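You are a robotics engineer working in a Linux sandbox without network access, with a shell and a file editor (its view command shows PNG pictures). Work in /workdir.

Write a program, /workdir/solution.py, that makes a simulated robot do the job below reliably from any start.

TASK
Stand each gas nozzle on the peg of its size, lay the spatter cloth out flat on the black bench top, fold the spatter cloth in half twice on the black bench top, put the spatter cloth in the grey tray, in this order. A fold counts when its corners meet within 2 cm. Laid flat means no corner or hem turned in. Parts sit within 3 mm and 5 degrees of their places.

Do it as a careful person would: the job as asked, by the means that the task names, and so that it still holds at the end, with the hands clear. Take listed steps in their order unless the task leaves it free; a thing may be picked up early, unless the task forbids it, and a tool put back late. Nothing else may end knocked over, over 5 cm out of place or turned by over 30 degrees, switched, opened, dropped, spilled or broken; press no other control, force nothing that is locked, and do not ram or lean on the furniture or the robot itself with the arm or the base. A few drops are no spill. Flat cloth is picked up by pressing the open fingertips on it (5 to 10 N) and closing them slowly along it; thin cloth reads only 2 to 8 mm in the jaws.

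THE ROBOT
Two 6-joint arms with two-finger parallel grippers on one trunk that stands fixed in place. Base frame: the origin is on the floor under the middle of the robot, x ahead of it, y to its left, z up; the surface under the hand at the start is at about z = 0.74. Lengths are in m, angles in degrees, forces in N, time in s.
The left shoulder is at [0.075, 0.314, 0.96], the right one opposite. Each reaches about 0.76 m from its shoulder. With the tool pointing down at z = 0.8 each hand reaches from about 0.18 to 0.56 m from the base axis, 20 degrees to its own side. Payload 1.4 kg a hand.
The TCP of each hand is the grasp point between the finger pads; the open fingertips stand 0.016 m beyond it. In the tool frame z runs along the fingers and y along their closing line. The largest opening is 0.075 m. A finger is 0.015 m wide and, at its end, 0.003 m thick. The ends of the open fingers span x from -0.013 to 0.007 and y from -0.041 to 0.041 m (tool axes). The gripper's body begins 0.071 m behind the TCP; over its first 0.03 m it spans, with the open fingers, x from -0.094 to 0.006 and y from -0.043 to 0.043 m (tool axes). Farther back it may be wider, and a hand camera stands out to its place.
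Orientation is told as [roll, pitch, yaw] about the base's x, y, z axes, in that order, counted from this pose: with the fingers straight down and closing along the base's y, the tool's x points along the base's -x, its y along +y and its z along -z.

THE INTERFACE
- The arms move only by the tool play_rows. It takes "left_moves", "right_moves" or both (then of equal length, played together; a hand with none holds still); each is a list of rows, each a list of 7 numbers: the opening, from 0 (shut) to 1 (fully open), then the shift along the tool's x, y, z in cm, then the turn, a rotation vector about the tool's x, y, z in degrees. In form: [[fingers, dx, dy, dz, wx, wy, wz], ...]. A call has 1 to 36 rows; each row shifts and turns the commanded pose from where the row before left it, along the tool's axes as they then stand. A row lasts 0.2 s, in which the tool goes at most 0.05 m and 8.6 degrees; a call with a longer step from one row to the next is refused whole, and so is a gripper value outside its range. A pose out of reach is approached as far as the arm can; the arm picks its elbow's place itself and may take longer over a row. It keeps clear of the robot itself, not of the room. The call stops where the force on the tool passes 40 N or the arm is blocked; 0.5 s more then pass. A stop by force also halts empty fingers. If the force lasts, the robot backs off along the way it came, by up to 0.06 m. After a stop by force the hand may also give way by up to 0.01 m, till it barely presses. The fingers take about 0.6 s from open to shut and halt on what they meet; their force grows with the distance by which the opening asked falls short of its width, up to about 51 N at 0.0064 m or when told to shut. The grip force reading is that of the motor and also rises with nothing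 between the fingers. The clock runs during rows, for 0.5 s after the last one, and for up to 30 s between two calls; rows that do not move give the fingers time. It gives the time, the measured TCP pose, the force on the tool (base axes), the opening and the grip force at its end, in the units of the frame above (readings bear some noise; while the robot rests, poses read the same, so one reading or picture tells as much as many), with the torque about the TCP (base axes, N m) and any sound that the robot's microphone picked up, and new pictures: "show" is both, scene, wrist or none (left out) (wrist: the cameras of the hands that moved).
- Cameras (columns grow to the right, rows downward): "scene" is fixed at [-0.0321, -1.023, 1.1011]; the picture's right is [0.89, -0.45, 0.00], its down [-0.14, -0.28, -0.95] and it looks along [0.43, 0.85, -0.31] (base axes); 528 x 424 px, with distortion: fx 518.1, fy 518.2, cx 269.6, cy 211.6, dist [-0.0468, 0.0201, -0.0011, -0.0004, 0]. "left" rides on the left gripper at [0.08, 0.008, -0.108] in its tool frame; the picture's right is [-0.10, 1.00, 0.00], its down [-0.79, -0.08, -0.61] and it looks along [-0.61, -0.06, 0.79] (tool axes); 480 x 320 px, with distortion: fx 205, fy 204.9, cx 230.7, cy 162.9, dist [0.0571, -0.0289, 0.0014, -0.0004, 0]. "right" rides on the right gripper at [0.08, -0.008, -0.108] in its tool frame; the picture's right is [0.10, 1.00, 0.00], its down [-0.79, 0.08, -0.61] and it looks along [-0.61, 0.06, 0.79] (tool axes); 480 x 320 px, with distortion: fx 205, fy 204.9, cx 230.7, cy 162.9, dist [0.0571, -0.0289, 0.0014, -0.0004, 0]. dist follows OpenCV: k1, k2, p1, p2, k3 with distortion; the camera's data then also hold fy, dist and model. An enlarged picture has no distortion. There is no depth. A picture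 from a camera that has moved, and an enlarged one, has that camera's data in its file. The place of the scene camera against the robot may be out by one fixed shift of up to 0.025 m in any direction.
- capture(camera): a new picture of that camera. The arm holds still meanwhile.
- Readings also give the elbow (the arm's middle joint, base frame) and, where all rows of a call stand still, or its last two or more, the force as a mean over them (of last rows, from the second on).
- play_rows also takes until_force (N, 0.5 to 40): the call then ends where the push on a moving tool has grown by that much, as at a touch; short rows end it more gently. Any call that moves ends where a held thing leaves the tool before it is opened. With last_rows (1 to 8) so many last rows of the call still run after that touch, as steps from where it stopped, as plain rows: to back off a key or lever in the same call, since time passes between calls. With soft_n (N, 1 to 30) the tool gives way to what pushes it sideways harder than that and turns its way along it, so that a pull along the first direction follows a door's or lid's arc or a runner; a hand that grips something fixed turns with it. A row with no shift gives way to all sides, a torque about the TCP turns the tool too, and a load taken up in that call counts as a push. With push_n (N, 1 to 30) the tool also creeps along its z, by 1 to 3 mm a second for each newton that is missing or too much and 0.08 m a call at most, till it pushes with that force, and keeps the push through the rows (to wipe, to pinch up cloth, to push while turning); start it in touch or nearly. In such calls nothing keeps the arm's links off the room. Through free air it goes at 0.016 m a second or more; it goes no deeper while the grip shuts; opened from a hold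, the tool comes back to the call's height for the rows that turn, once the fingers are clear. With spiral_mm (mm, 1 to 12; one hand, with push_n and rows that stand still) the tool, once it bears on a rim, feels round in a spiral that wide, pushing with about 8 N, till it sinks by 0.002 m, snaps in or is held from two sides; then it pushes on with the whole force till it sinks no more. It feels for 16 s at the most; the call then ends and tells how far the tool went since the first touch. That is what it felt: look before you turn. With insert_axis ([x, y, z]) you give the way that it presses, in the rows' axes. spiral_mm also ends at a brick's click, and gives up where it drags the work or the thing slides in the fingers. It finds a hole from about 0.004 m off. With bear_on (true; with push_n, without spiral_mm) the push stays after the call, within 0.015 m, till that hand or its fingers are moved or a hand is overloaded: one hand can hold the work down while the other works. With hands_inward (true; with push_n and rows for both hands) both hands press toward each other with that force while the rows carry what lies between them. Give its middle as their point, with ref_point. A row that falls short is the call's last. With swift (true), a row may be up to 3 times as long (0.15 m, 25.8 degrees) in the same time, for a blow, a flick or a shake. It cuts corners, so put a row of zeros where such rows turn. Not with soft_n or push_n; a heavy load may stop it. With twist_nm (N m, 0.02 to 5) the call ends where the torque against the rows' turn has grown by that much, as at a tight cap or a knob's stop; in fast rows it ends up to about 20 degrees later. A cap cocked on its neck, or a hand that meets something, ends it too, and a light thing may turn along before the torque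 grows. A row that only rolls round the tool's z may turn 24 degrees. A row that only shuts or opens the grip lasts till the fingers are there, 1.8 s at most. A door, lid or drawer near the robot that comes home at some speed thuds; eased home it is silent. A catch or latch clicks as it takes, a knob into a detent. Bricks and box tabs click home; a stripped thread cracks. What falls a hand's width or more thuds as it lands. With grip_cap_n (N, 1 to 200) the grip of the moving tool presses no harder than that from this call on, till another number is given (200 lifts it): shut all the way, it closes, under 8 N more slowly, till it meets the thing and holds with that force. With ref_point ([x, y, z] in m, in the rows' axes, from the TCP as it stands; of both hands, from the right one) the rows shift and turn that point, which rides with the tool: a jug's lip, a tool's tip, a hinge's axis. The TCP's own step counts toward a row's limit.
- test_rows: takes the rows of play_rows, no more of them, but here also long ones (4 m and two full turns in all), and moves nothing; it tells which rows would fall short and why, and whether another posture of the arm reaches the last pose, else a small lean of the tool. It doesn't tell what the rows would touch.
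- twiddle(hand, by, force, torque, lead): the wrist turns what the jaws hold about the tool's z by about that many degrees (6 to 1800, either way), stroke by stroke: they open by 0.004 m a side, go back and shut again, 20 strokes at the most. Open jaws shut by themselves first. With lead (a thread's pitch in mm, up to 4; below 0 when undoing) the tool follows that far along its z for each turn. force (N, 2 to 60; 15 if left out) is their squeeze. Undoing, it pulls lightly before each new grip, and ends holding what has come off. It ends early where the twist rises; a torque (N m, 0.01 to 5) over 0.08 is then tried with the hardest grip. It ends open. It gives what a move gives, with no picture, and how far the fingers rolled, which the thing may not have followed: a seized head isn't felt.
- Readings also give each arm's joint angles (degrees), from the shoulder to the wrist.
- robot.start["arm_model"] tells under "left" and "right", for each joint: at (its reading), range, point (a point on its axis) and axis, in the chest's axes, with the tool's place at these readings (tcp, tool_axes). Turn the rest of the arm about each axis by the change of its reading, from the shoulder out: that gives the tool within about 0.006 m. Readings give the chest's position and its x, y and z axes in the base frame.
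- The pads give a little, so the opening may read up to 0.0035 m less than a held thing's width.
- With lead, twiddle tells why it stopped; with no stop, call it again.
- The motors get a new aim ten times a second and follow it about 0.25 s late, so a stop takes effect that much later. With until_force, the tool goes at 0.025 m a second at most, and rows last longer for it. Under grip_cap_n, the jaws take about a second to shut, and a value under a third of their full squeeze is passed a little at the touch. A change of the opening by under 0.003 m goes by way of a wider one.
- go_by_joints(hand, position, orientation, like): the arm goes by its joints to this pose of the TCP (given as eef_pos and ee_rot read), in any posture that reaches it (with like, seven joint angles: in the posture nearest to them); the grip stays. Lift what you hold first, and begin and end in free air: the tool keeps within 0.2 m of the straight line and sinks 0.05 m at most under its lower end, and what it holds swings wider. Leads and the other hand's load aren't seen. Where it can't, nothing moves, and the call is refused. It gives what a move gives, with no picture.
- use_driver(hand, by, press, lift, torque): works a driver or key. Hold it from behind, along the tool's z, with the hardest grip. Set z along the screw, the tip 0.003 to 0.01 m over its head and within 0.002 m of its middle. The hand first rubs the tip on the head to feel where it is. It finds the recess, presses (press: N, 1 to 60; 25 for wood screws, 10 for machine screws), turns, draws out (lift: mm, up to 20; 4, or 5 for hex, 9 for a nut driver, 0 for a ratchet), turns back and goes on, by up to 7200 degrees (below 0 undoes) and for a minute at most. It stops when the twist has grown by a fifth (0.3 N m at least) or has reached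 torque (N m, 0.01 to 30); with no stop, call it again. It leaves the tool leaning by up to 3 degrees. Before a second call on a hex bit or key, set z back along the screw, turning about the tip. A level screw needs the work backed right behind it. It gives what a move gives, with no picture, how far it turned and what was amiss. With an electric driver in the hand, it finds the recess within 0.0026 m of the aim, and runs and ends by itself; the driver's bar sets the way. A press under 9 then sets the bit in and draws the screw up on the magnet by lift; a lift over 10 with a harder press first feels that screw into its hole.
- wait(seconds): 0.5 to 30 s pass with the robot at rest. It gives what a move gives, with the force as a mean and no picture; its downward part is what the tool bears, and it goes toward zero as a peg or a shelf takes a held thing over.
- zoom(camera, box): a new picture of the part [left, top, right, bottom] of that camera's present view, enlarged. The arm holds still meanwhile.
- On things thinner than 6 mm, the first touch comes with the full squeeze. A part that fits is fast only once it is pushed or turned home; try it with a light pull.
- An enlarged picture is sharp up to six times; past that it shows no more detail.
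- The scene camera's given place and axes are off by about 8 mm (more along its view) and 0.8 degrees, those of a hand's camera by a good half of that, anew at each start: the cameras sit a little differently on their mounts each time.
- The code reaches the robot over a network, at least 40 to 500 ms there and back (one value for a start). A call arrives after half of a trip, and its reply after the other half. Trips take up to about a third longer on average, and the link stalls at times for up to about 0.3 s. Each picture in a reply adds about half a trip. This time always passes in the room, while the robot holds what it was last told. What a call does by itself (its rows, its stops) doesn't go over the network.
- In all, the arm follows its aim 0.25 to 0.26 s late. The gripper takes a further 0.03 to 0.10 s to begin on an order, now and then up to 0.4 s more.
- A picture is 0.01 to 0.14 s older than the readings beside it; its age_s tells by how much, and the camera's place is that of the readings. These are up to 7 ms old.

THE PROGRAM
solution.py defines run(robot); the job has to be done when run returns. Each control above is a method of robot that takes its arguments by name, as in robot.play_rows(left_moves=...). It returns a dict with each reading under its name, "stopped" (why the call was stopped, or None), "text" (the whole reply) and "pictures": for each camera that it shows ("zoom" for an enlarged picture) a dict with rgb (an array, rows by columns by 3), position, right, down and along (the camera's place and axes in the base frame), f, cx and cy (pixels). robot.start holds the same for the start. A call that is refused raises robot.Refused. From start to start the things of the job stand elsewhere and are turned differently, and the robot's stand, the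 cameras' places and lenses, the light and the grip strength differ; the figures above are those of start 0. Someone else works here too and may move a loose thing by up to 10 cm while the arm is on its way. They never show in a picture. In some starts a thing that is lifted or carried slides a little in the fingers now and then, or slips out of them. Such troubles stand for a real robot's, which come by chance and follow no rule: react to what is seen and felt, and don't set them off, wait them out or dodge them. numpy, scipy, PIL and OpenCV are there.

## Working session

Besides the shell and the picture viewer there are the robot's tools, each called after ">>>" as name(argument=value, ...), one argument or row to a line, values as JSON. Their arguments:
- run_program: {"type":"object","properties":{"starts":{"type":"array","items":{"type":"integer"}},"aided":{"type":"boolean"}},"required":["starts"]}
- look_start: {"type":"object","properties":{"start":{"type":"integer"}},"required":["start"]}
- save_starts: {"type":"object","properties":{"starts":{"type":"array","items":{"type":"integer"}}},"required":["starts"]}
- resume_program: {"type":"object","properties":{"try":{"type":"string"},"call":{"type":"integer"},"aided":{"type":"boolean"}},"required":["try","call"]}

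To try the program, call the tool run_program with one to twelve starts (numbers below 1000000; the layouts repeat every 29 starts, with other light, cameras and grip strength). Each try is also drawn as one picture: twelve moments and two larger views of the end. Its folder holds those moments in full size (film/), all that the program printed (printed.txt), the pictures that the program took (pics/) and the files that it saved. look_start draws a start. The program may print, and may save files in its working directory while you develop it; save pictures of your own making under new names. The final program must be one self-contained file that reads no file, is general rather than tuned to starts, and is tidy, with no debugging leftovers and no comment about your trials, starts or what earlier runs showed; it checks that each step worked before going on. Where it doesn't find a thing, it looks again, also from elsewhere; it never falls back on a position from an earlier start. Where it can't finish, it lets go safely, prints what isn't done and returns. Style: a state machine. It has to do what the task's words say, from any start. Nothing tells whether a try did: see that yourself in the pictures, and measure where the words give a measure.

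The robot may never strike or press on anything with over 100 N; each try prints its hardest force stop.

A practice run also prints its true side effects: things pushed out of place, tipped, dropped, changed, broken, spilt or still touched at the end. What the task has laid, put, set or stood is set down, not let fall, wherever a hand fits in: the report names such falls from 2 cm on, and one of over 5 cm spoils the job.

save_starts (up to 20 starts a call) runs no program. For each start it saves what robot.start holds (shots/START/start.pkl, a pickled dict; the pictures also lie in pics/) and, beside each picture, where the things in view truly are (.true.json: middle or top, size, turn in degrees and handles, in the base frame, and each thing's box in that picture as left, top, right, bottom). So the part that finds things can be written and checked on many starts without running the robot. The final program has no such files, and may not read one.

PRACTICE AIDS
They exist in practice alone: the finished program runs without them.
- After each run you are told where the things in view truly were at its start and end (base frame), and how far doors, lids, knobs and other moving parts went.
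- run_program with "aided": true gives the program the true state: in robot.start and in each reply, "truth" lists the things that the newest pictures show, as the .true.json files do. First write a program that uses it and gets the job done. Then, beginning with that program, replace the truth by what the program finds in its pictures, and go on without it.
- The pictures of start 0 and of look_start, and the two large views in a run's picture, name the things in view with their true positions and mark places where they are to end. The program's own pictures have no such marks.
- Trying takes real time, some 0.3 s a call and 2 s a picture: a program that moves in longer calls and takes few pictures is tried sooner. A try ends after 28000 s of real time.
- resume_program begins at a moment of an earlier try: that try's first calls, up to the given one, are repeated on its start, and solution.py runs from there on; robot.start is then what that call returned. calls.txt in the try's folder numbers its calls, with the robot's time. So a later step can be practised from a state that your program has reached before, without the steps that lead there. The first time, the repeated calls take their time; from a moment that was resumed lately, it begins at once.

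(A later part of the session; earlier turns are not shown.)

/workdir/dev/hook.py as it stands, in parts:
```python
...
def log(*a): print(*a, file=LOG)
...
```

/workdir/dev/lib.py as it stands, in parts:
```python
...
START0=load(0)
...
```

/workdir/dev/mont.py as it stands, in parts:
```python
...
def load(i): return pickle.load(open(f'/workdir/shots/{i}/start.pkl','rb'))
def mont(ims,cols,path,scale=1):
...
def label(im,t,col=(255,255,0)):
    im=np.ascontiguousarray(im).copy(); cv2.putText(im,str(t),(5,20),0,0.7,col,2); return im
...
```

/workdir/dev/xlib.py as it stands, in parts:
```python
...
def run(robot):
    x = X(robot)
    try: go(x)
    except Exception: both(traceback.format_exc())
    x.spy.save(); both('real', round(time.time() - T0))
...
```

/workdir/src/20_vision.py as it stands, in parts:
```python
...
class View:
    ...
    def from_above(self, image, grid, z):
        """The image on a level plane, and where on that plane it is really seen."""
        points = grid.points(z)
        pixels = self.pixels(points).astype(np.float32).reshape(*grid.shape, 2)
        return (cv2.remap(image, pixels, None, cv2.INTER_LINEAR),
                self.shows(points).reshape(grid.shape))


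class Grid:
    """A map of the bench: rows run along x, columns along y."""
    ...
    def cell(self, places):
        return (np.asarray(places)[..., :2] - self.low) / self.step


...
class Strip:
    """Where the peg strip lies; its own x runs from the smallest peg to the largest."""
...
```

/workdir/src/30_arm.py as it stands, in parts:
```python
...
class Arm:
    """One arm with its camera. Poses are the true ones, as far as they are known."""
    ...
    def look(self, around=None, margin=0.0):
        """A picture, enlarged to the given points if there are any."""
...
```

```bash
cd /workdir && cat src/40_hands.py src/50_survey.py
```

```text
# ---------------------------------------------------------------- handling cloth

STILL = [0.0] * 6


def tips_at(place, height, R):
    """The TCP pose that puts the fingertips this high over a place on the bench."""
    return at(place, BENCH + height) - R[:, 2] * TIP, R


def rolling_axis(R):
    """The level axis about which a turn raises one fingertip against the other."""
    return unit(np.cross(R[:, 1], UP))


class Hands:
    """One or two arms that move in step."""

    def __init__(self, *arms):
        self.arms, self.link = arms, arms[0].link

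    def follow(self, legs, grip, step=0.03, **options):
        """Goes through legs of one pose for each arm."""
        counts, last = [], [arm.pose() for arm in self.arms]
        for leg in legs:
            counts.append(max(row_count(p - p0, turn_vector(R0.T @ R), step)
                              for (p0, R0), (p, R) in zip(last, leg)))
            last = leg
        return self.link.play({arm: arm.rows([(*leg[k], grip) for leg in legs], counts=counts)
                               for k, arm in enumerate(self.arms)}, **options)

    def nudge(self, changes, grip, count):
        """Rows that shift and turn each arm's command by a small change (base axes)."""
        moves = {}
        for arm, change in zip(self.arms, changes):
            R = arm.reading()[1]
            moves[arm] = [[grip, *(R.T @ change[:3] * 100 / count),
                           *np.degrees(R.T @ change[3:] / count)]] * count
        return moves

    def play(self, *parts):
        return self.link.play({arm: sum((part[arm] for part in parts), []) for arm in self.arms})

    def grips(self, values):
        return {arm: [[value, *STILL] for value in values] for arm in self.arms}

    def holding(self):
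        return [arm.width > 0.0009 for arm in self.arms]

    def press(self, goals, opening, force, top):
        """Sets the open fingertips down at (place, axes) so that both bear alike."""
        grip = opening / FULL_OPENING
        slopes = [R[2, 1] for _, R in goals]
        goals = [(place, turn(rolling_axis(R) * arm.roll) @ R)
                 for arm, (place, R) in zip(self.arms, goals)]
        for height, step in ((0.04, 0.03), (0.012, 0.015), (0.012, 0.015)):
            self.follow([[tips_at(place, top + height, R) for place, R in goals]], grip, step)
        gaps = [np.r_[tips_at(place, top, R)[0] - arm.pose()[0], turn_vector(R @ arm.pose()[1].T)]
                for arm, (place, R) in zip(self.arms, goals)]
        presses = [arm.yielding(force) for arm in self.arms]
        self.play(self.nudge(gaps, grip, 4), self.nudge(presses, grip, 6), self.grips([grip] * 2))
        rolls = [0.0] * len(self.arms)
        for _ in range(7):
            changes = []
            for k, arm in enumerate(self.arms):
                lack, lean = force - arm.value('ft_force')[2], arm.tip_moment()
                uneven = abs(lean) > 0.25 * force * opening and lack < force / 2
                if uneven and rolls[k] is not None:
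                    turned = rolls[k] * lean < 0
                    roll = -rolls[k] / 2 if turned else rolls[k] or np.sign(lean) * 0.011
                    rolls[k] = roll if abs(roll) > 0.004 else None
                else:
                    roll = 0.0
                changes.append(arm.yielding(np.clip(lack, -6, 6) * (abs(lack) > 2))
                               + np.r_[0, 0, 0, rolling_axis(arm.pose()[1]) * roll])
            self.trace.append([(round(float(np.degrees(a.pose()[1][2, 1])), 1), round(a.tip_moment(), 2), a.value('ft_force')[2]) for a in self.arms])
            if not np.any(changes):
                break
            self.play(self.nudge(changes, grip, 2), self.grips([grip]))
        for arm, slope in zip(self.arms, slopes):
            arm.roll = float(np.clip(arm.pose()[1][2, 1] - slope, -0.035, 0.035))
        return presses

    def pinch(self, goals, opening=0.045, force=8.0, top=0.002, roll=0.0):
        """Presses the open fingertips on the cloth and shuts them slowly along it."""
        self.trace = []
        presses = self.press(goals, opening, force, top)
        self.before = [(arm.pose(), arm.value('ft_force')) for arm in self.arms]
        if roll: self.play(self.nudge([np.r_[0, 0, 0, rolling_axis(a.pose()[1]) * roll] for a in self.arms], opening / FULL_OPENING, 2))
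        count = int(opening / 0.0045)
        grips = np.linspace(opening / FULL_OPENING, 0, count + 1)[1:]
        self.stop = self.play(self.grips([*grips, 0.0, 0.0]))
        self.play(self.nudge([-press for press in presses], 0.0, 3))
        return all(self.holding())

    def let_go(self, opening=0.05, away=(0, 0, 0.1)):
        grip = opening / FULL_OPENING
        self.play(self.grips([grip * share for share in (0.25, 0.5, 0.75, 1, 1)]))
        self.follow([[(arm.pose()[0] + away, arm.pose()[1]) for arm in self.arms]], grip, 0.02)

    def spread(self, ways, opening=0.045, force=4.0):
        """Undoes a pinch: sets the tips down and draws the outer one outward along the bench."""
        gaps = []
        for arm in self.arms:
            p, R = arm.pose()
            gaps.append(np.r_[0, 0, BENCH + 0.002 - (p + R[:, 2] * TIP)[2], 0, 0, 0] + arm.yielding(force))
        count = int(opening / 0.005)
        parting = self.nudge([np.r_[way * opening / 2, 0, 0, 0, 0] for way in ways], 0.0, count)
        for arm, rows in parting.items():
            parting[arm] = [[opening / FULL_OPENING * (k + 1) / count, *row[1:]]
                            for k, row in enumerate(rows)]
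        self.play(self.nudge(gaps, 0.0, 5), parting, self.grips([opening / FULL_OPENING] * 2))
        self.before = [(arm.pose(), arm.value('ft_force')) for arm in self.arms]
        self.follow([[(arm.pose()[0] + UP * 0.1, arm.pose()[1]) for arm in self.arms]],
                    opening / FULL_OPENING, 0.02)


# ---------------------------------------------------------------- the survey

class Survey:
    """Finds the peg strip and learns from it how the hands lie against their readings."""

    FIRST_LOOKS = [(0.33, 0.22, 75), (0.33, 0.40, -75), (0.33, 0.05, 75), (0.40, 0.30, 0),
                   (0.25, 0.45, 0), (0.30, -0.05, 0)]
    # along and across the strip, the camera's distance, the hand's yaw
    LEFT_LOOKS = [(0.0, 0.06, 0.3, 70), (-0.03, 0.08, 0.27, -75), (0.05, 0.0, 0.24, -10),
                  (-0.08, -0.02, 0.22, -40)]
    # the hand's place against the strip's near end, its height and its yaw
    RIGHT_LOOKS = [(0.08, -0.2, 0.93, 75), (0.02, -0.13, 0.86, 20), (0.12, -0.1, 0.88, 45),
                   (0.04, -0.17, 0.92, -30)]

    def __init__(self, left, right):
        self.left, self.right = left, right
        self.calibration, self.views = None, []

    @property
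    def strip(self):
        return self.calibration.strip

    def make(self):
        self.right.park()
        self.views = [self.find_strip()]
        for x, y, distance, yaw in self.LEFT_LOOKS:
            self.take(self.left.look_at(self.strip.point(x, y), distance, yaw))
        self.left.park()
        for x, y, z, yaw in self.RIGHT_LOOKS:
            p = at(self.strip.point(-PLATE[0] / 2) + [x, y, 0], z)
            self.take(self.right.look_from(p, yaw))
        return self.refine()

    def find_strip(self):
        for x, y, yaw in self.FIRST_LOOKS:
            view = self.left.look_from([x, y, 0.97], yaw)
            rough = spot_strip(view)
            if rough is None:
                continue
            ways = [Strip(*rough.pose[:2], rough.pose[2] + half) for half in (0, np.pi)]
            fit, strip = max(((way.search(view, (0.012, 0.04)), way) for way in ways),
                             key=lambda pair: pair[0].hits)
            if fit.share > 0.5 and fit.hits > 60:
                self.calibration = Calibration([self.left, self.right], strip)
                self.calibration.add(view, fit)
                return view
        raise Trouble('the peg strip is not to be seen')

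    def take(self, view):
        if view is not None:
            self.views.append(view)
            self.learn(view, (0.008, 0.04))

    def learn(self, view, sigma):
        fit = self.strip.search(view.arm.placed(view), sigma)
        if fit.share > 0.5 and fit.hits > 40:
            self.calibration.add(view, fit)
            return True
        return False

    def refine(self):
        """Goes through all views again with the cameras' mounts measured."""
        arms = [self.left, self.right]
        for arm in arms:
            arm.find_fingers([view for view in self.views if view.arm is arm])
        self.calibration = Calibration(arms, self.strip)
        found = [self.strip.search(view.arm.placed(view), (0.006, 0.02)) for view in self.views]
        good = [(view, fit) for view, fit in zip(self.views, found)
                if fit.share > 0.5 and fit.hits > 40]
        self.calibration.add_all(good)
        return all(sum(view.arm is arm for view, _ in good) >= 2 for arm in arms)
```

```bash
cd /workdir && cat dev/x.sh dev/hook.py dev/xlib.py
```

```text
#!/bin/bash
# x.sh experiment.py : builds solution.py from the lib + hook + experiment
cd /workdir; python - <<P > /tmp/model.py
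import pickle; print('MODEL =',repr(pickle.load(open('shots/0/start.pkl','rb'))['arm_model']))
P
cat src/10*.py src/2*.py src/30*.py src/40*.py src/50*.py dev/hook.py /tmp/model.py dev/xlib.py $1 > solution.py; python -m py_compile solution.py


# ================================================================ dev hook
import pickle, time, sys, traceback, os
np.set_printoptions(precision=4, suppress=True, linewidth=200)
LOG = open('log.txt', 'w', buffering=1)
T0 = time.time()
MODEL = None
def log(*a): print(*a, file=LOG)
def both(*a): log(*a); print(*a, flush=True)
class Spy:
    def __init__(s, robot):
        s.robot, s.Refused = robot, robot.Refused
        s.start = dict(robot.start); s.n = 0; s.pics = []; s.last = s.start
        s.truth = {}; s.note(s.start)
        if 'arm_model' not in s.start:
            s.start['arm_model'] = MODEL
    def note(s, r):
        for t in r.get('truth') or []:
            s.truth[t['name'] + (' floor' if t['name'] == 'grey tray' and 'top' in t else '')] = t
    def thing(s, n):
        for k, t in s.truth.items():
            if k.startswith(n): return t
    def __getattr__(s, name):
        f = getattr(s.robot, name)
        def call(**kw):
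            r = f(**kw); s.n += 1; s.note(r)
            if 'time_s' in r: s.last = r
            opt = {k: (len(v) if k.endswith('moves') else v) for k, v in kw.items()}
            txt = ''
            if name in ('play_rows', 'wait', 'go_by_joints'):
                for h in ('left', 'right'):
                    if h + '_moves' in kw or name == 'wait' or kw.get('hand') == h:
                        txt += f" | {h[0]} {r[h+'_eef_pos']} {r[h+'_ee_rot']} F{r[h+'_ft_force']} w{r[h+'_gripper_width']} {r[h+'_finger_force']}"
                x = {k: v for k, v in r.items() if not k.startswith(('left_', 'right_', 'chest', 'time_s', 'text', 'truth', 'pictures')) and v and 'joints allow' not in k}
                if x: txt += f' {x}'
            log(f"#{s.n} t={s.last.get('time_s')} {name} {opt}{txt}")
            for cam, p in (r.get('pictures') or {}).items():
                s.pics.append(dict(p, n=s.n, cam=kw.get('camera', cam), box=kw.get('box'), truth=r.get('truth'),
                                   state={k: v for k, v in s.last.items() if k not in ('pictures', 'text', 'arm_model', 'truth')}))
            return r
        return call
    def save(s):
        pickle.dump(s.pics, open('log.pkl', 'wb'))
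def draw_strip(view, strip, name):
    im = cv2.resize(view.rgb, None, fx=2, fy=2, interpolation=cv2.INTER_CUBIC)
    for body in [PLATE_BODY] + PEG_HEADS:
        pts, _ = outline(view, body, view.R.T @ strip.R, view.R.T @ (strip.p - view.p), 4)
        if len(pts):
            for u in view.pixels(pts @ strip.R.T + strip.p): cv2.circle(im, tuple(int(a) for a in np.clip(u * 2 + .5, -9, 9999)), 1, (255, 0, 255), -1)
    im[cv2.resize(view.hidden, None, fx=2, fy=2) > 0] //= 2
    cv2.imwrite(name, im[..., ::-1])

class X:
    """cloth experiments on the true state"""
    def __init__(s, robot):
        s.spy = Spy(robot); s.link = Link(s.spy)
        s.L, s.R = Arm(s.link, 'left'), Arm(s.link, 'right')
    def calibrate(s):
        import glob
        import re; k = re.findall(r'start(\d+)', os.getcwd())[-1]; s.k = int(k)
        old = sorted(glob.glob(f'/workdir/runs/*_start{k}/cal.pkl'))
        if old:
            d = pickle.load(open(old[-1], 'rb'))
            s.L.offsets, s.L.shift, s.R.offsets, s.R.shift, pose = d; s.strip = Strip(*pose)
        else:
            v = Survey(s.L, s.R); v.make(); s.strip = v.strip
            pickle.dump((s.L.offsets, s.L.shift, s.R.offsets, s.R.shift, s.strip.pose), open('cal.pkl', 'wb'))
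    def cloth(s, tag='', cam='scene'):
        s.link.picture(cam); c = s.spy.thing('spatter')
        both(f'#{s.spy.n}', tag, (np.array(c['own_corners'])*1000-[0,0,740]).round().astype(int).tolist(), c['lies_open'], c['top_z'], {k: v for k, v in c.items() if k not in ('own_corners', 'lies_open', 'top_z', 'corners', 'name', 'centre', 'box')})
        return np.array(c['own_corners'])
    def lean(s, arm, p, yaw, z=(0.757,)):
        for lean in range(0, 60, 5):
            R = arm.leaning(p, pointing(yaw), lean)
            if all(arm.chain.reaches(at(p, h), R) for h in z): return R
        both('no reach', arm.name, p); return R
    def tilt(s, arm, p, yaw, z=(0.757, .82), least=0):
        for t in range(least, 80, 5):
            R = pointing(yaw, t)
            if all(arm.chain.reaches(*arm.as_read(at(p, h), R)) for h in z): return R
        both('no reach', arm.name, p); return R
    def pinch(s, arm, p, R, op=0.045, f=7, n=10):
        g = op / .075; tip = at(p, BENCH) - R[:, 2] * TIP
        arm.travel(tip + UP * .04, R, g, height=.83); arm.move(tip + UP * .012, R, step=.015, tries=2, within=.005)
        ax = [float(a) for a in R.T @ -UP]
        arm.play([[g, 0, 0, 0, 0, 0, 0]] * 6, push_n=f, insert_axis=ax)
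        q, Q = arm.pose()
        st = arm.play([[g * (1 - (i + 1) / n), 0, 0, 0, 0, 0, 0] for i in range(n)] + [[0] * 7] * 2, push_n=f, insert_axis=ax)
        if st: arm.play([[0] * 7] * 2)
        both('pinch', arm.name, arm.width, arm.value('finger_force'), 'tip', q + Q[:, 2] * TIP - at(p, BENCH), 'roll', round(np.degrees(Q[2, 1]), 1), 'moved', arm.pose()[0] - q, st and st[:60])
        return arm.width > .001
    def pinch2(s, goals, op=0.045, f=7, n=10):
        g = op / .075; arms = (s.L, s.R)
        tips = [(at(p, BENCH) - R[:, 2] * TIP, R) for p, R in goals]
        s.two([tuple((t + UP * .1, R, g) for t, R in tips), tuple((t + UP * .04, R, g) for t, R in tips)], step=.045)
        for _ in range(2): s.two([tuple((t + UP * .012, R, g) for t, R in tips)], step=.015)
        ax = [float(a) for a in goals[0][1].T @ -UP]
        s.link.play({a: [[g, 0, 0, 0, 0, 0, 0]] * 6 for a in arms}, push_n=f, insert_axis=ax)
        q = [a.pose() for a in arms]
        st = s.link.play({a: [[g * (1 - (i + 1) / n), 0, 0, 0, 0, 0, 0] for i in range(n)] + [[0] * 7] * 2 for a in arms}, push_n=f, insert_axis=ax)
        if st: s.link.play({a: [[0] * 7] * 2 for a in arms})
        for a, (P, Q), (p, R) in zip(arms, q, goals):
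            both('pinch', a.name, a.width, a.value('finger_force'), 'tip', P + Q[:, 2] * TIP - at(p, BENCH), 'roll', round(np.degrees(Q[2, 1]), 1), 'moved', a.pose()[0] - P, st and st[:60])
        return all(a.width > .001 for a in arms)
    def grab(s, arms, goals, **kw):
        H = Hands(*arms)
        H.follow([[tips_at(p, .1, R) for p, R in goals]], .6, .045)
        ok = H.pinch(goals, **kw)
        log('trace', H.trace)
        for a, ((P, Q), F), (p, R) in zip(arms, H.before, goals):
            both('pinch', a.name, a.width, len(H.trace), 'tip', ((P + Q[:, 2] * TIP - at(p, BENCH)) * 1000).round(), 'roll', round(np.degrees(Q[2, 1]), 1), F[2], 'moved', ((a.pose()[0] - P) * 1000).round())
        return ok
    def release(s, arms, op=.05):
        g = op / .075
        s.link.play({a: [[g * k / 4, 0, 0, 0, 0, 0, 0] for k in (1, 2, 3, 4, 4)] for a in arms})
        s.link.play({a: a.rows([(a.pose()[0] + UP * .1, a.pose()[1], g)], counts=[6]) for a in arms})
    def two(s, legs, step=.03, **kw):
        """legs: list of ((pL,RL,g),(pR,RR,g))"""
        rows = {s.L: [], s.R: []}
        prev = [s.L.pose(), s.R.pose()]; counts = []
        for leg in legs:
            counts.append(int(max(max(1, np.ceil(length(a[0] - b[0]) / step), np.ceil(np.degrees(length(turn_vector(a[1].T @ b[1]))) / 7.5)) for a, b in zip(prev, leg)))); prev = leg
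        return s.link.play({arm: arm.rows([leg[i] for leg in legs], counts=counts) for i, arm in enumerate((s.L, s.R))}, **kw)
def run(robot):
    x = X(robot)
    try: go(x)
    except Exception: both(traceback.format_exc())
    x.spy.save(); both('real', round(time.time() - T0))
def reach(x, arm, place, h, yaw, toward=None):
    for lean in range(0, 90, 5):
        R = arm.leaning(at(place, 0), pointing(yaw), lean) if toward is None else turn([0, -np.radians(lean), 0]) @ pointing(yaw)
        p = tips_at(place, h, R)[0]
        j, ok = arm.chain.solve(*arm.as_read(p, R))
        if ok and j[2] > np.radians(42) and np.minimum(j - arm.chain.low, arm.chain.high - j).min() > .07: return p, R
    both('no reach', place, h, yaw); return p, R
def regrab(x, arms, goals, **kw):
    todo = list(zip(arms, goals))
    for k in range(3):
        x.grab([a for a, g in todo], [g for a, g in todo], **dict(kw, force=8 + k, opening=.045 + .004 * k))
        todo = [(a, g) for a, g in todo if a.width < .0012]
        if not todo: return True
        Hands(*[a for a, g in todo]).let_go(away=(0, 0, .04))
    return False
def fwd(yaw, t): return turn([0, -np.radians(t), 0]) @ pointing(yaw)
def least_tilt(x, places, h, yaws, least=0):
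    for t in range(least, 95, 5):
        good = True
        for arm, p, yaw in zip((x.L, x.R), places, yaws):
            j, ok = arm.chain.solve(*arm.as_read(*tips_at(p, h, fwd(yaw, t))))
            good &= ok and j[2] > np.radians(40) and np.minimum(j - arm.chain.low, arm.chain.high - j).min() > .07
        if good: return t
    both('no tilt', places, h); return 80
def pairs(x, y0, wl, wr, yaws, legs):
    out = []
    for xx, hh, *t in legs:
        places = [[xx, y0 + wl], [xx, y0 - wr]]; t = least_tilt(x, places, hh, yaws, *t)
        out.append([tips_at(p, hh, fwd(yaw, t)) for p, yaw in zip(places, yaws)])
    return out
def variant(tag, options):
    os.makedirs(f'/workdir/dev/var/{tag}', exist_ok=True)
    for k in range(99):
        try: os.mkdir(f'/workdir/dev/var/{tag}/{k}'); break
        except FileExistsError: pass
    both('variant', k, options[k % len(options)]); return options[k % len(options)]
def mm(v): return (np.array(v) * 1000).round().astype(int).tolist()
def fold1(x, c, end, hend=.012, rel='plain', inset=.013, side=.032, t_end=0):
    L, R = x.L, x.R; H = Hands(L, R)
    far, near = unit(c[2] - c[3]), unit(c[1] - c[0]); el, er = unit(c[0] - c[3]), unit(c[1] - c[2])
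    pl, pr = c[3] + far * side + el * inset, c[2] - far * side + er * inset
    yaw = heading(across(far))
    t = least_tilt(x, [pl, pr], .002, (yaw, yaw))
    if not regrab(x, [L, R], [(pl, pointing(yaw, t)), (pr, pointing(yaw, t))]): return
    tips = [(a.pose()[0] + a.pose()[1][:, 2] * TIP)[:2] for a in (L, R)]
    w = length(tips[0] - tips[1]) / 2; mid0 = (pl + pr) / 2
    mid1 = (c[0] + c[1]) / 2 - unit(el + er) * end; yaw1 = heading(across(near))
    legs = []
    for s, h in ((.04, .035), (.13, .08), (.32, .125), (.52, .135), (.72, .11), (.9, .05), (1, hend)):
        m = mid0 + (mid1 - mid0) * s; y = yaw + (yaw1 - yaw) * s; a = across(direction(y))
        places = [m + a * w, m - a * w]
        tt = least_tilt(x, places, h, (y, y), least=int(t + (t_end - t) * s))
        legs.append([tips_at(p, h, pointing(y, tt)) for p in places])
    H.follow(legs, 0, .02)
    both('w', round(w, 3), 't', t, 'end err', [mm(a.pose()[0] - g[0]) for a, g in zip((L, R), legs[-1])])
    x.cloth('held')
    if rel == 'spread': H.spread([at(-near, 0), at(near, 0)])
    else: H.let_go()
    H.follow([[(a.pose()[0] + [0, .1 * a.side, .08], a.pose()[1]) for a in (L, R)]], 1, .045)
    c = x.cloth('f1')[:, :2]; both('gaps', mm(c[3] - c[0]), mm(c[2] - c[1]))
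    return c
def grab2(x, arms, goals, op, **kw):
    todo = list(zip(arms, goals))
    for k in range(3):
        x.grab([a for a, g in todo], [g for a, g in todo], opening=op, force=8 + k, **kw)
        todo = [(a, g) for a, g in todo if a.width < .0009]
        if not todo: return True
        Hands(*[a for a, g in todo]).let_go(op, away=(0, 0, .04))
    return False
def foldA(x, c, op, outer, end, hend, side=.018, apex=.09):
    L, R = x.L, x.R; H = Hands(L, R)
    far, near = unit(c[2] - c[3]), unit(c[1] - c[0]); ex = across(near)
    pl, pr = c[0] + near * side + ex * (outer + op / 2), c[1] - near * side + ex * (outer + op / 2)
    yaw = heading(ex)
    if not grab2(x, [L, R], [(pl, pointing(yaw - 90)), (pr, pointing(yaw + 90))], op): return
    x.cloth('gripped')
    tips = [(a.pose()[0] + a.pose()[1][:, 2] * TIP)[:2] for a in (L, R)]
    w = length(tips[0] - tips[1]) / 2; mid0 = (tips[0] + tips[1]) / 2
    mid1 = (c[2] + c[3]) / 2 - ex * end; yaw1 = heading(across(far))
    legs = []
    for s, h in ((.04, .3 * apex), (.15, .65 * apex), (.33, .93 * apex), (.52, apex), (.72, .85 * apex), (.9, .3 * apex + .7 * hend), (1, hend)):
        m = mid0 + (mid1 - mid0) * s; y = yaw + (yaw1 - yaw) * s; a = across(direction(y))
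        places = [m + a * w, m - a * w]
        tt = least_tilt(x, places, h, (y - 90, y + 90))
        legs.append([tips_at(p, h, fwd(y + d, tt)) for p, d in zip(places, (-90, 90))])
    H.follow(legs, 0, .02)
    both('w', round(w, 3), 't', tt, 'end err', [mm(a.pose()[0] - g[0]) for a, g in zip((L, R), legs[-1])])
    x.cloth('held')
    H.let_go(.04)
    H.follow([[tips_at(a.pose()[0] + [-.15, .15 * a.side, 0], .2, pointing(-40 * a.side)) for a in (L, R)]], 1, .045)
    c = x.cloth('f1')[:, :2]; both('gaps', mm(c[0] - c[3]), mm(c[1] - c[2]))
    return c
def foldB(x, c, op, outer, end, hend, apex, side=.016):
    L, R = x.L, x.R; H = Hands(L, R)
    far, near = unit(c[2] - c[3]), unit(c[1] - c[0]); ex = across(near)
    pl, pr = c[0] + near * side + ex * (outer + op / 2), c[1] - near * side + ex * (outer + op / 2)
    yaw = heading(ex)
    if not grab2(x, [L, R], [(pl, pointing(yaw - 90)), (pr, pointing(yaw + 90))], op, top=.001): return
    c = x.cloth('gripped')[:, :2]; far = unit(c[2] - c[3])
    for a in (L, R): a.look(np.array([a.pose()[0]]), .035)
    tips = [(a.pose()[0] + a.pose()[1][:, 2] * TIP)[:2] for a in (L, R)]
    both('used', [round(350 - 1000 * (c[k] - t) @ across(far)) for k, t in zip((3, 2), tips)])
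    w = length(tips[0] - tips[1]) / 2; mid0 = (tips[0] + tips[1]) / 2
    mid1 = (c[2] + c[3]) / 2 - across(far) * end; yaw1 = heading(across(far))
    legs = []
    for s, h in ((.02, .02), (.25, .55 * apex), (.5, apex), (.6, .92 * apex), (.8, .45 * apex + .5 * hend), (1, hend)):
        m = mid0 + (mid1 - mid0) * s; y = yaw + (yaw1 - yaw) * s; a = across(direction(y))
        places = [m + a * w, m - a * w]
        tt = least_tilt(x, places, h, (y - 90, y + 90))
        legs.append([tips_at(p, h, fwd(y + d, tt)) for p, d in zip(places, (-90, 90))])
    H.follow(legs[:3], 0, .02); x.cloth('apex')
    H.follow(legs[3:], 0, .015)
    both('w', round(w, 3), 't', tt, 'end err', [mm(a.pose()[0] - g[0]) for a, g in zip((L, R), legs[-1])])
    x.cloth('held')
    for a in (L, R): a.look(np.array([a.pose()[0]]), .06)
    H.let_go(.03, away=(0, 0, .06))
    for a in (L, R): a.look(np.array([a.pose()[0] - UP * .08]), .05)
    c = x.cloth('f1')[:, :2]; both('gaps', mm(c[0] - c[3]), mm(c[1] - c[2]))
    return c
def slide(x, arm, place, vector, force=3, top=.004, yaw=0):
    H = Hands(arm); R = x.tilt(arm, place + np.maximum(vector, 0), yaw)
    for h, step in ((.06, .04), (.02, .02), (.012, .015)): H.follow([[tips_at(place, top + h, R)]], 0, step)
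    gap = np.r_[tips_at(place, top, R)[0] - arm.pose()[0], 0, 0, 0]; press = arm.yielding(force)
    H.play(H.nudge([gap], 0, 4), H.nudge([press], 0, 3), H.grips([0]))
    p0 = arm.pose()[0]; f0 = arm.value('ft_force')
    for k in range(3):
        rest = at(vector - (arm.pose()[0] - p0)[:2], 0)
        if length(rest) < .002: break
        H.play(H.nudge([np.r_[rest, 0, 0, 0]], 0, int(length(rest) / .005) + 1))
    both('slide', mm(vector), 'did', mm(arm.pose()[0] - p0), 'off', mm(p0 + R[:, 2] * TIP - at(place, BENCH)), f0, arm.value('ft_force'))
    H.play(H.nudge([-press + np.r_[0, 0, .02, 0, 0, 0]], 0, 3))
    H.follow([[(arm.pose()[0] + UP * .06, R)]], 0)
def drag(x, places, vector, force=2):
    arms = (x.L, x.R); H = Hands(*arms); Rs = [pointing(-90), pointing(90)]
    for h, step in ((.08, .04), (.025, .02), (.012, .01)): H.follow([[tips_at(p, h, R) for p, R in zip(places, Rs)]], 0, step)
    x.link.play(H.grips([0] * 4), push_n=force)
    n = int(length(vector) / .012) + 1
    st = x.link.play(H.nudge([np.r_[vector, 0, 0, 0, 0]] * 2, 0, n), push_n=force)
    both('drag', st, [a.value('ft_force') for a in arms])
    H.follow([[(a.pose()[0] + UP * .08, a.pose()[1]) for a in arms]], 0, .02)
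def edge_goal(arm, p, inward, yaw, op, d, step=.0015, x=None):
    """p on the hem"""
    place = p + inward * (d - op / 2)
    Q = x.tilt(arm, place, yaw)
    return place, turn(rolling_axis(Q) * step / op * np.sign(Q[:2, 1] @ inward)) @ Q
def fold2(x, c, op, d, end, hend, apex, share=.5):
    arm = x.R; H = Hands(arm); x.L.park()
    off = np.array([-.008, -.004])
    ey = unit(c[0] + c[3] - c[1] - c[2]); ex = -across(ey)
    start = (c[1] + c[2]) / 2 - ex * .18 * share + off; goal = (c[0] + c[3]) / 2 - ex * .18 * share + off
    arm.travel(*tips_at(start, .06, pointing(heading(ex))), op / .075)
    v = arm.look(np.array([at(start, BENCH)]), .05); E = cloth_edges(v, BENCH + .003)
    E = E[np.abs((E - start) @ ex) < .01]; start = start + ey * np.median((E - start) @ ey)
    if not grab2(x, [arm], [edge_goal(arm, start, ey, heading(ex), op, d, .003, x)], op): return
    x.cloth('gripped'); arm.look(np.array([arm.pose()[0]]), .05)
    t0 = (arm.pose()[0] + arm.pose()[1][:, 2] * TIP)[:2]; t1 = goal - ey * end
    legs = [[reach(x, arm, t0 + (t1 - t0) * s, h, heading(ex))] for s, h in ((.02, .02), (.25, .55 * apex), (.5, apex), (.6, .9 * apex), (.8, .45 * apex + .5 * hend), (1, hend))]
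    H.follow(legs[:3], 0, .02); x.cloth('apex'); arm.look()
    H.follow(legs[3:], 0, .015); x.cloth('held'); arm.look()
    H.let_go(.03, away=(0, 0, .12)); arm.look(); arm.park()
    c = x.cloth('f2')[:, :2]; both('gaps', mm(c - c.mean(0)))
    return c
def to_tray(x, c, op, d, mode, share=.5):
    arm = x.R; H = Hands(arm); off = np.array([-.008, -.004])
    x.link.picture('scene'); T = x.spy.truth['grey tray']; mid = np.array(T['centre'][:2]) + off; u = direction(T['yaw'])
    ey = np.array([0, 1.]); ex = -across(ey)
    start = c.mean(0) - ey * .215 - ex * .17 * share + off
    arm.travel(*tips_at(start, .07, pointing(0)), op / .075)
    v = arm.look(np.array([at(start, BENCH)]), .06); E = cloth_edges(v, BENCH + .005)
    E = E[np.abs((E - start) @ ex) < .01]; start = start + ey * np.median((E - start) @ ey)
    if not grab2(x, [arm], [edge_goal(arm, start, ey, 0, op, d, .006, x)], op, top=.004): return
    x.cloth('gripped'); arm.look(np.array([arm.pose()[0]]), .05)
    t0 = (arm.pose()[0] + arm.pose()[1][:, 2] * TIP)[:2]; yaw = heading(u) + 90
    mid = mid - across(u) * .17 * (share - .5)
    if mode == 'hang':
        legs = [(t0 + ey * .01, .03, 0), (t0 + ey * .15, .2, 0), (t0 + ey * .15, .27, 0), (mid - u * .095, .27, yaw), (mid - u * .09, .215, yaw), (mid + u * .01, .11, yaw), (mid + u * .09, .02, yaw)]
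    else:
        legs = [(t0, .03, 0), (mid - u * .24, .06, yaw), (mid - u * .15, .08, yaw), (mid + u * .03, .08, yaw), (mid + u * .095, .05, yaw), (mid + u * .095, .02, yaw)]
    legs = [[reach(x, arm, *leg)] for leg in legs]
    H.follow(legs[:4], 0, .025); x.cloth('over'); arm.look()
    H.follow(legs[4:], 0, .015); x.cloth('held'); arm.look()
    H.let_go(.03, away=(0, 0, .16)); arm.look(); arm.park()
    c = x.cloth('tray')[:, :2]; both('gaps', mm(c - c.mean(0)))
    return c
```

```bash
cd /workdir && cat dev/x12.py dev/x16.py dev/lib.py dev/pk.py dev/crop.py dev/m.py; ls runs | tail -30; cat runs/035_start6/printed.txt | head -30; nproc; free -g
```

```text
def pass1(x, h0):
    L, R = x.L, x.R; H = Hands(L, R)
    c = x.cloth('start')[:, :2]
    bx, by = x.spy.thing('black')['top'][:2]
    u = unit(c[3] - c[0]); v = across(u)
    p, yaw = c[0] + u * .030 + v * .010, heading(-v)
    RL = x.tilt(L, p, yaw)
    if not regrab(x, [L], [(p, RL)], top=.004): return
    h = heading(c[3] - c[1]) + 38.5; ey = direction(h); ex = -across(ey)
    q = c[1] + ey * .32 + ex * .08
    L.play(L.rows([(at(p, .80), RL, 0), (*reach(x, L, q, .12, yaw / 2), 0)], .02))
    c = x.cloth('aside')[:, :2]
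    p = c[1] + ey * .034 + ex * .014
    if not regrab(x, [R], [(p, x.tilt(R, p, h - 90))]): return
    R.move(R.pose()[0] + UP * .06, step=.015, tries=1)
    y0 = by + .017; xn = max(.21, bx - .32)
    P = lambda *legs: pairs(x, y0, .185, .175, (0, 0), legs)
    H.follow(P((xn + .12, .2), (xn + .22, .35), (xn + .37, .35)), 0); x.cloth('up')
    H.follow(P((xn + .37, h0), (xn + .23, h0 * .55), (xn + .12, .045), (xn + .07, .02)), 0, .02)
    H.let_go()
    return x.cloth('p1')[:, :2]
def pass2(x, c, h0, top, unp):
    L, R = x.L, x.R; H = Hands(L, R)
    bx, by = x.spy.thing('black')['top'][:2]
    ey = unit(c[0] - c[1]); ex = -across(ey); yaw = heading(ex)
    el, er = unit(c[3] - c[0]), unit(c[2] - c[1])
    pl, pr = c[0] - across(el) * .032 + el * .013, c[1] + across(er) * .032 + er * .013
    if not regrab(x, [L, R], [(pl, x.tilt(L, pl, heading(el))), (pr, x.tilt(R, pr, heading(er)))]): return
    y0 = by + .017; xn = max(.21, bx - .32); w = length(L.pose()[0] - R.pose()[0]) / 2 + .4 * (.44 - length(c[0] - c[1])) - .002
    P = lambda *legs: pairs(x, y0, w, w, (0, 0), legs)
    if top:
        H.follow(P((xn + .1, .10), (xn + .17, .25), (xn + .26, .33), (xn + .37, .33)), 0); x.cloth('up')
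        H.follow(P((xn + .37, h0), (xn + .22, h0 * .55), (xn + .09, .04), (xn + .013, .01)), 0, .02)
    else:
        H.follow(P((xn + .1, .08), (xn + .17, .16), (xn + .09, .06), (xn + .013, .01)), 0, .02)
    x.cloth('down'); both('w', round(w, 3))
    if unp: H.spread([np.array([0, 1.]), np.array([0, -1.])]); both([b[1] for b in H.before])
    else: H.let_go()
    L.park(); R.park()
    return x.cloth('p2')[:, :2]
def go(x):
    x.calibrate(); x.R.park()
    V = {1: (.22, 1, 1), 14: (.22, 1, 0), 3: (.18, 1, 1), 24: (.18, 1, 0), 5: (.22, 0, 1), 10: (.18, 0, 1), 16: (.2, 0, 0)}[x.k]
    c = pass1(x, V[0])
    if c is not None: pass2(x, c, *V)
def go(x):
    x.calibrate(); L, R = x.L, x.R; H = Hands(L, R); S = x.strip
    L.park(); R.park(); mid = S.p[1] - .273
    for xx, t in ((.26, -8), (.40, 0)):
        H.follow([[(np.array([xx, mid + .17 * a.side, 1.06]), pointing(0, t)) for a in (L, R)]], 0, .045)
        L.look(); R.look()
    c = np.array(x.spy.thing('spatter')['own_corners']); R.park()
    u = unit(c[3] - c[0])[:2]; v = across(u)
    for yaw, dist in ((heading(-v), .3), (heading(-v), .19), (heading(u), .22), (heading(-u) + 180 - 130, .22)):
        if L.look_at(c[0], dist, yaw) is not None: L.look(c[:1], .08)
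    R.look_from([.30, mid - .42, 1.05], 0); R.look_from([.36, mid - .30, 1.03], -80); R.park()
    for xx in (-.1, .1): L.look_at(S.point(xx, .17), .33, 0)
    for k, t in list(x.spy.truth.items()):
        if 'gas nozzle' in k: both(k[:12], mm(np.array(t['centre']) - S.p)); L.look(np.array([t['centre']]), .04)
    both('strip', S.pose, x.spy.thing('black')['top'])
import glob, pickle, sys, os
sys.path.insert(0,'/workdir/dev')
for f in sorted(glob.glob('/workdir/src/*.py')): exec(compile(open(f).read(), f, 'exec'))
from mont import load, mont, label
np.set_printoptions(precision=4, suppress=True, linewidth=200)
START0=load(0)
def chain(h): return Chain(START0['arm_model'][h], np.array(START0['chest position']))
#!/usr/bin/env python3
# pk.py out cols scale run:idx,idx,... (indices into log.pkl pictures, negative ok; 'all' or a:b)
import sys,pickle,cv2,glob
sys.path.insert(0,'/workdir/dev')
from mont import mont,label
out,cols,sc=sys.argv[1],int(sys.argv[2]),float(sys.argv[3]); ims=[]
for a in sys.argv[4:]:
    run,sel=a.split('=')
    P=pickle.load(open(f'/workdir/runs/{run}/log.pkl','rb'))
    if ':' in sel: lo,hi=sel.split(':'); S=P[int(lo or 0):int(hi) if hi else None]
    elif sel[0]=='#': S=[p for p in P if p['n'] in map(int,sel[1:].split(','))]
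    else: S=[P[int(i)] for i in sel.split(',')]
    for p in S:
        im=p['rgb']
        if im.shape[0]!=320: im=cv2.resize(im,(int(im.shape[1]*320/im.shape[0]),320),interpolation=cv2.INTER_AREA)
        ims.append(label(im.copy(),f"{run.split('start')[-1]} #{p['n']} {p['cam'][0]}"))
mont(ims,cols,f'/workdir/view/{out}.png',sc)
#!/usr/bin/env python3
# crop.py out cols run=idx ... : scene pictures rectified to a top view of the cloth area
exec(open('/workdir/dev/lib.py').read())
import os
out,cols=sys.argv[1],int(sys.argv[2]); ims=[]
for a in sys.argv[3:]:
    run,sel=a.split('='); P=pickle.load(open(f'/workdir/runs/{run}/log.pkl','rb'))
    by=[t['top'][1] for p in P for t in (p['truth'] or []) if t['name'].startswith('black')][0]
    S=[p for p in P if p['cam']=='scene']
    for i in sel.split(','):
        if int(i)>=len(S): continue
        p=S[int(i)]; v=View(p); g=Grid([.15,by-float(os.environ.get('Y',.32))],[.76,by+.34],float(os.environ.get('S',.002)))
        im,_=v.from_above(v.rgb,g,.742); im=im[::-1,::-1].copy()
        ims.append(label(im,f"{run.split('start')[-1]} #{p['n']}"))
mont(ims,cols,f'/workdir/view/{out}.png',1.0)
#!/usr/bin/env python3
# usage: m.py out cols scale files...
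import sys,cv2,os
sys.path.insert(0,'/workdir/dev')
from mont import mont,label
out,cols,sc=sys.argv[1],int(sys.argv[2]),float(sys.argv[3])
mont([label(cv2.imread(f)[...,::-1],os.path.basename(f)[:-4]) for f in sys.argv[4:]],cols,f'/workdir/view/{out}.png',sc)
024_start21
024_start24
024_start3
024_start5
025_start1
025_start10
025_start14
025_start16
025_start24
025_start3
025_start5
026_start5
027_start5
028_start5
029_start5
030_start1
030_start16
030_start24
030_start3
030_start5
031_start5
032_start5
033_start5
034_start1
035_start17
035_start2
035_start20
035_start26
035_start6
035_start9
ten millimet [52, 84, 16]
thirteen mil [178, 99, 18]
sixteen mill [-33, 73, 19]
nineteen mil [-162, 115, 21]
twenty-two m [-46, 137, 22]
twenty-five  [-143, 242, 23]
strip [ 0.4715  0.3549 -0.0178] [0.6, 0.07, 0.74]
real 114
2
               total        used        free      shared  buff/cache   available
Mem:               3           0           3           0           0           3
Swap:              0           0           0
```

```bash
cd /workdir && python - <<'E'
import pickle,json
P=pickle.load(open('runs/035_start6/log.pkl','rb'))
for i,p in enumerate(P): print(i,p['n'],p['cam'],p['box'],[round(a,3) for a in p['position']],[round(a,2) for a in p['along']])
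import glob
print(json.dumps(P[1]['truth'] or P[12]['truth'])[:3500])
E
grep -n "^#2[5-9]\|^#3[0-3]" runs/035_start6/log.txt | cut -c1-330
```

```text
0 1 left None [np.float64(0.12), np.float64(0.528), np.float64(1.072)] [np.float64(0.61), np.float64(-0.05), np.float64(-0.79)]
1 2 right None [np.float64(0.191), np.float64(-0.05), np.float64(1.105)] [np.float64(0.62), np.float64(0.06), np.float64(-0.78)]
2 5 left None [np.float64(0.298), np.float64(0.144), np.float64(1.077)] [np.float64(0.22), np.float64(0.57), np.float64(-0.79)]
3 7 left None [np.float64(0.32), np.float64(0.478), np.float64(1.079)] [np.float64(0.11), np.float64(-0.61), np.float64(-0.79)]
4 9 left None [np.float64(0.438), np.float64(0.347), np.float64(1.028)] [np.float64(0.26), np.float64(0.54), np.float64(-0.8)]
5 11 left None [np.float64(0.434), np.float64(0.515), np.float64(0.988)] [np.float64(0.06), np.float64(-0.63), np.float64(-0.78)]
6 13 left None [np.float64(0.428), np.float64(0.372), np.float64(0.965)] [np.float64(0.69), np.float64(-0.17), np.float64(-0.7)]
7 15 left None [np.float64(0.36), np.float64(0.377), np.float64(0.96)] [np.float64(0.4), np.float64(-0.44), np.float64(-0.8)]
8 18 right None [np.float64(0.345), np.float64(0.04), np.float64(0.986)] [np.float64(0.3), np.float64(0.88), np.float64(-0.36)]
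9 20 right None [np.float64(0.22), np.float64(0.152), np.float64(0.926)] [np.float64(0.69), np.float64(0.6), np.float64(-0.39)]
10 22 right None [np.float64(0.326), np.float64(0.155), np.float64(0.903)] [np.float64(0.58), np.float64(0.81), np.float64(-0.04)]
11 25 right None [np.float64(0.246), np.float64(0.19), np.float64(1.029)] [np.float64(0.67), np.float64(0.01), np.float64(-0.74)]
12 29 left None [np.float64(0.173), np.float64(0.341), np.float64(1.13)] [np.float64(0.54), np.float64(0.06), np.float64(-0.84)]
13 30 right None [np.float64(0.176), np.float64(-0.247), np.float64(1.127)] [np.float64(0.58), np.float64(-0.0), np.float64(-0.82)]
14 32 left None [np.float64(0.187), np.float64(0.332), np.float64(1.133)] [np.float64(0.55), np.float64(0.05), np.float64(-0.83)]
15 33 right None [np.float64(0.2), np.float64(-0.219), np.float64(1.137)] [np.float64(0.59), np.float64(0.02), np.float64(-0.81)]
16 36 left None [np.float64(0.363), np.float64(0.122), np.float64(1.035)] [np.float64(0.36), np.float64(-0.5), np.float64(-0.79)]
17 37 left [145, 20, 319, 137] [np.float64(0.363), np.float64(0.122), np.float64(1.035)] [np.float64(0.36), np.float64(-0.5), np.float64(-0.79)]
18 39 left None [np.float64(0.383), np.float64(0.103), np.float64(0.973)] [np.float64(0.34), np.float64(-0.5), np.float64(-0.8)]
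19 40 left [118, 0, 343, 150] [np.float64(0.383), np.float64(0.103), np.float64(0.973)] [np.float64(0.34), np.float64(-0.5), np.float64(-0.8)]
20 42 left None [np.float64(0.364), np.float64(0.023), np.float64(0.965)] [np.float64(0.48), np.float64(0.35), np.float64(-0.8)]
21 43 left [121, 7, 348, 159] [np.float64(0.364), np.float64(0.023), np.float64(0.965)] [np.float64(0.48), np.float64(0.35), np.float64(-0.8)]
22 45 left None [np.float64(0.413), np.float64(0.12), np.float64(0.977)] [np.float64(-0.03), np.float64(-0.63), np.float64(-0.78)]
23 46 left [119, 3, 336, 148] [np.float64(0.413), np.float64(0.12), np.float64(0.977)] [np.float64(-0.03), np.float64(-0.63), np.float64(-0.78)]
24 48 right None [np.float64(0.201), np.float64(-0.343), np.float64(1.129)] [np.float64(0.81), np.float64(0.08), np.float64(-0.57)]
25 50 right None [np.float64(0.323), np.float64(-0.147), np.float64(1.146)] [np.float64(0.35), np.float64(-0.53), np.float64(-0.77)]
26 53 left None [np.float64(0.292), np.float64(0.536), np.float64(1.063)] [np.float64(0.59), np.float64(-0.06), np.float64(-0.8)]
27 55 left None [np.float64(0.407), np.float64(0.5), np.float64(1.032)] [np.float64(0.78), np.float64(0.02), np.float64(-0.63)]
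28 56 left [119, 30, 215, 94] [np.float64(0.407), np.float64(0.5), np.float64(1.032)] [np.float64(0.78), np.float64(0.02), np.float64(-0.63)]
29 57 left [150, 100, 246, 164] [np.float64(0.407), np.float64(0.501), np.float64(1.033)] [np.float64(0.78), np.float64(0.02), np.float64(-0.63)]
30 58 left [65, 0, 190, 83] [np.float64(0.407), np.float64(0.5), np.float64(1.033)] [np.float64(0.78), np.float64(0.02), np.float64(-0.63)]
31 59 left [0, 0, 257, 171] [np.float64(0.407), np.float64(0.5), np.float64(1.032)] [np.float64(0.78), np.float64(0.02), np.float64(-0.63)]
32 60 left [125, 0, 256, 87] [np.float64(0.407), np.float64(0.5), np.float64(1.032)] [np.float64(0.78), np.float64(0.02), np.float64(-0.63)]
33 61 left [231, 0, 451, 146] [np.float64(0.407), np.float64(0.5), np.float64(1.032)] [np.float64(0.78), np.float64(0.02), np.float64(-0.63)]
[{"name": "ten millimetre gas nozzle", "centre": [0.524, 0.439, 0.756], "size": [0.017, 0.017, 0.033], "yaw": 126.0, "tilt": 0, "foot_top_z": [0.74, 0.773]}, {"name": "thirteen millimetre gas nozzle", "centre": [0.65, 0.454, 0.758], "size": [0.02, 0.02, 0.036], "yaw": 172.0, "tilt": 0, "foot_top_z": [0.74, 0.776]}, {"name": "sixteen millimetre gas nozzle", "centre": [0.439, 0.428, 0.759], "size": [0.023, 0.023, 0.038], "yaw": -138.0, "tilt": 0, "foot_top_z": [0.74, 0.778]}, {"name": "nineteen millimetre gas nozzle", "centre": [0.31, 0.47, 0.761], "size": [0.026, 0.026, 0.041], "yaw": 123.0, "tilt": 0, "foot_top_z": [0.74, 0.781]}, {"name": "twenty-two millimetre gas nozzle", "centre": [0.426, 0.492, 0.762], "size": [0.029, 0.029, 0.044], "yaw": -53.0, "tilt": 0, "foot_top_z": [0.74, 0.784]}, {"name": "twenty-five millimetre gas nozzle", "centre": [0.329, 0.597, 0.763], "size": [0.032, 0.032, 0.046], "yaw": 134.0, "tilt": 0, "foot_top_z":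 [0.74, 0.786]}, {"name": "spatter cloth", "centre": [0.445, 0.08, 0.745], "corners": [[0.43, -0.126, 0.746], [0.648, 0.268, 0.765], [0.624, 0.271, 0.752], [0.279, -0.116, 0.741]], "top_z": 0.768, "own_corners": [[0.406, 0.056, 0.744], [0.279, -0.116, 0.741], [0.322, 0.01, 0.742], [0.648, 0.268, 0.765]], "lies_open": 0.51}, {"name": "black bench top", "top": [0.6, 0.07, 0.74], "size": [1.18, 0.68], "yaw": -90.0}, {"name": "grey tray", "top": [0.451, -0.37, 0.744], "size": [0.254, 0.274], "yaw": -90.0}, {"name": "grey tray", "centre": [0.451, -0.37, 0.757], "size": [0.27, 0.29, 0.035], "yaw": -90.0, "tilt": 0, "foot_top_z": [0.74, 0.775]}]
25:#25 t=39.7 capture {'camera': 'right'}
26:#26 t=41.6 play_rows {'left_moves': 1} | l [0.2263, 0.4498, 0.9587] [0.0, 1.4, 25.1] F[1.1, 0.6, -0.6] w0.0749 0.0
27:#27 t=45.2 play_rows {'right_moves': 15} | r [0.2383, -0.4528, 0.9616] [2.6, -2.1, -23.6] F[-0.5, 0.9, -0.3] w0.0749 0.1
28:#28 t=46.8 play_rows {'left_moves': 9, 'right_moves': 9} | l [0.2431, 0.3495, 1.0155] [0.4, 5.1, 12.7] F[-0.8, 1.3, -1.7] w0.0 33.6 | r [0.25, -0.2469, 1.0151] [2.2, 2.9, -9.0] F[0.4, -1.2, -0.8] w0.0 34.0 {'left hand out of reach, approached as far as the arm can': 'row 5 (row 5: joint 4 at its end (1 is at the shoulder); sh
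29:#29 t=46.8 capture {'camera': 'left'}
30:#30 t=46.8 capture {'camera': 'right'}
31:#31 t=47.7 play_rows {'left_moves': 6, 'right_moves': 6} | l [0.2588, 0.3387, 1.019] [0.4, 4.2, 10.9] F[-1.4, 0.1, -0.4] w0.0 33.2 | r [0.2762, -0.2165, 1.0259] [2.4, 2.2, -7.5] F[-1.4, -1.5, -1.3] w0.0 34.1 {'left hand out of reach, approached as far as the arm can': 'row 1 (row 1: joint 4 at its end (1 is at the shoulder); 
32:#32 t=47.7 capture {'camera': 'left'}
33:#33 t=47.7 capture {'camera': 'right'}
```

```bash
cd /workdir && cat dev/mont.py && cat > dev/off.py <<'E'
exec(open('/workdir/dev/lib.py').read())
class FakeRobot: pass
class Off:
    """views of a logged run, placed by its calibration"""
    def __init__(s, run):
        s.P = pickle.load(open(f'/workdir/runs/{run}/log.pkl', 'rb')); s.k = int(run.split('start')[-1])
        s.robot = FakeRobot(); s.robot.start = dict(s.P[0]['state'], arm_model=START0['arm_model']); s.model = START0['arm_model']
        s.i = 0; s.reading = s.P[0]['state']; s.L = Arm(s, 'left')
        s.i = 1; s.reading = s.P[1]['state']; s.R = Arm(s, 'right')
        f = f'/workdir/runs/{run}/cal.pkl'
        if not os.path.exists(f): f = sorted(glob.glob(f'/workdir/runs/*_start{s.k}/cal.pkl'))[-1]
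        s.L.offsets, s.L.shift, s.R.offsets, s.R.shift, pose = pickle.load(open(f, 'rb')); s.strip = Strip(*pose)
    def picture(s, cam, box=None): return s.P[s.i]
    def view(s, i):
        s.i = i; s.reading = s.P[i]['state']
        return (s.L if s.P[i]['cam'] == 'left' else s.R).look()
    def idx(s, n): return [i for i, p in enumerate(s.P) if p['n'] == n][0]
    def thing(s, name, i=None):
        order = range(len(s.P)) if i is None else list(range(i % len(s.P), -1, -1)) + list(range(len(s.P)))
        for j in order:
            for t in s.P[j]['truth'] or []:
                if t['name'].startswith(name) and not (name == 'grey' and 'top' in t): return t
def mm(v): return (np.array(v) * 1000).round().astype(int).tolist()
def top(im): return np.ascontiguousarray(im[::-1, ::-1])
E
cat > /tmp/a.py <<'E'
exec(open('/workdir/dev/off.py').read())
ims=[]
for k in (2,6,9,17):
    o=Off(f'035_start{k}'); c=np.array(o.thing('spatter')['own_corners'])
    Z=[i for i,p in enumerate(o.P) if p['box'] and i<25]
    for i in Z[:4]:
        v=o.view(i); g=Grid(c[0]-.1,c[0]+.1,.0007)
        L,seen=v.from_above(v.light,g,.744)
        d=cv2.GaussianBlur(L,(0,0),1)-cv2.GaussianBlur(L,(0,0),10)
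        im=np.clip(128+d*1200,0,255).astype(np.uint8)*seen
        im=cv2.cvtColor(im.astype(np.uint8),cv2.COLOR_GRAY2RGB)
        for q in c[[0,2]]: cv2.circle(im,tuple(int(a) for a in g.cell(q)[::-1]),3,(255,0,0),1)
        ims.append(label(top(im),f'{k} {i}'))
mont(ims,4,'/workdir/view/a.png',1.0)
E
python /tmp/a.py
```

```text
import pickle,sys,numpy as np,cv2
def load(i): return pickle.load(open(f'/workdir/shots/{i}/start.pkl','rb'))
def mont(ims,cols,path,scale=1):
    h=max(i.shape[0] for i in ims); w=max(i.shape[1] for i in ims)
    rows=(len(ims)+cols-1)//cols
    M=np.zeros((rows*h,cols*w,3),np.uint8)
    for k,i in enumerate(ims):
        if i.ndim==2: i=np.dstack([i]*3)
        M[k//cols*h:k//cols*h+i.shape[0],k%cols*w:k%cols*w+i.shape[1]]=i
    if scale!=1: M=cv2.resize(M,None,fx=scale,fy=scale,interpolation=cv2.INTER_AREA if scale<1 else cv2.INTER_CUBIC)
    cv2.imwrite(path,M[...,::-1])
def label(im,t,col=(255,255,0)):
    im=np.ascontiguousarray(im).copy(); cv2.putText(im,str(t),(5,20),0,0.7,col,2); return im
if __name__=='__main__':
    for a,(lo,hi) in enumerate([(0,12),(12,24)]):
        mont([label(load(i)['pictures']['scene']['rgb'],i) for i in range(lo,hi)],4,f'/workdir/view/scenes{a}.png',0.9)
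```

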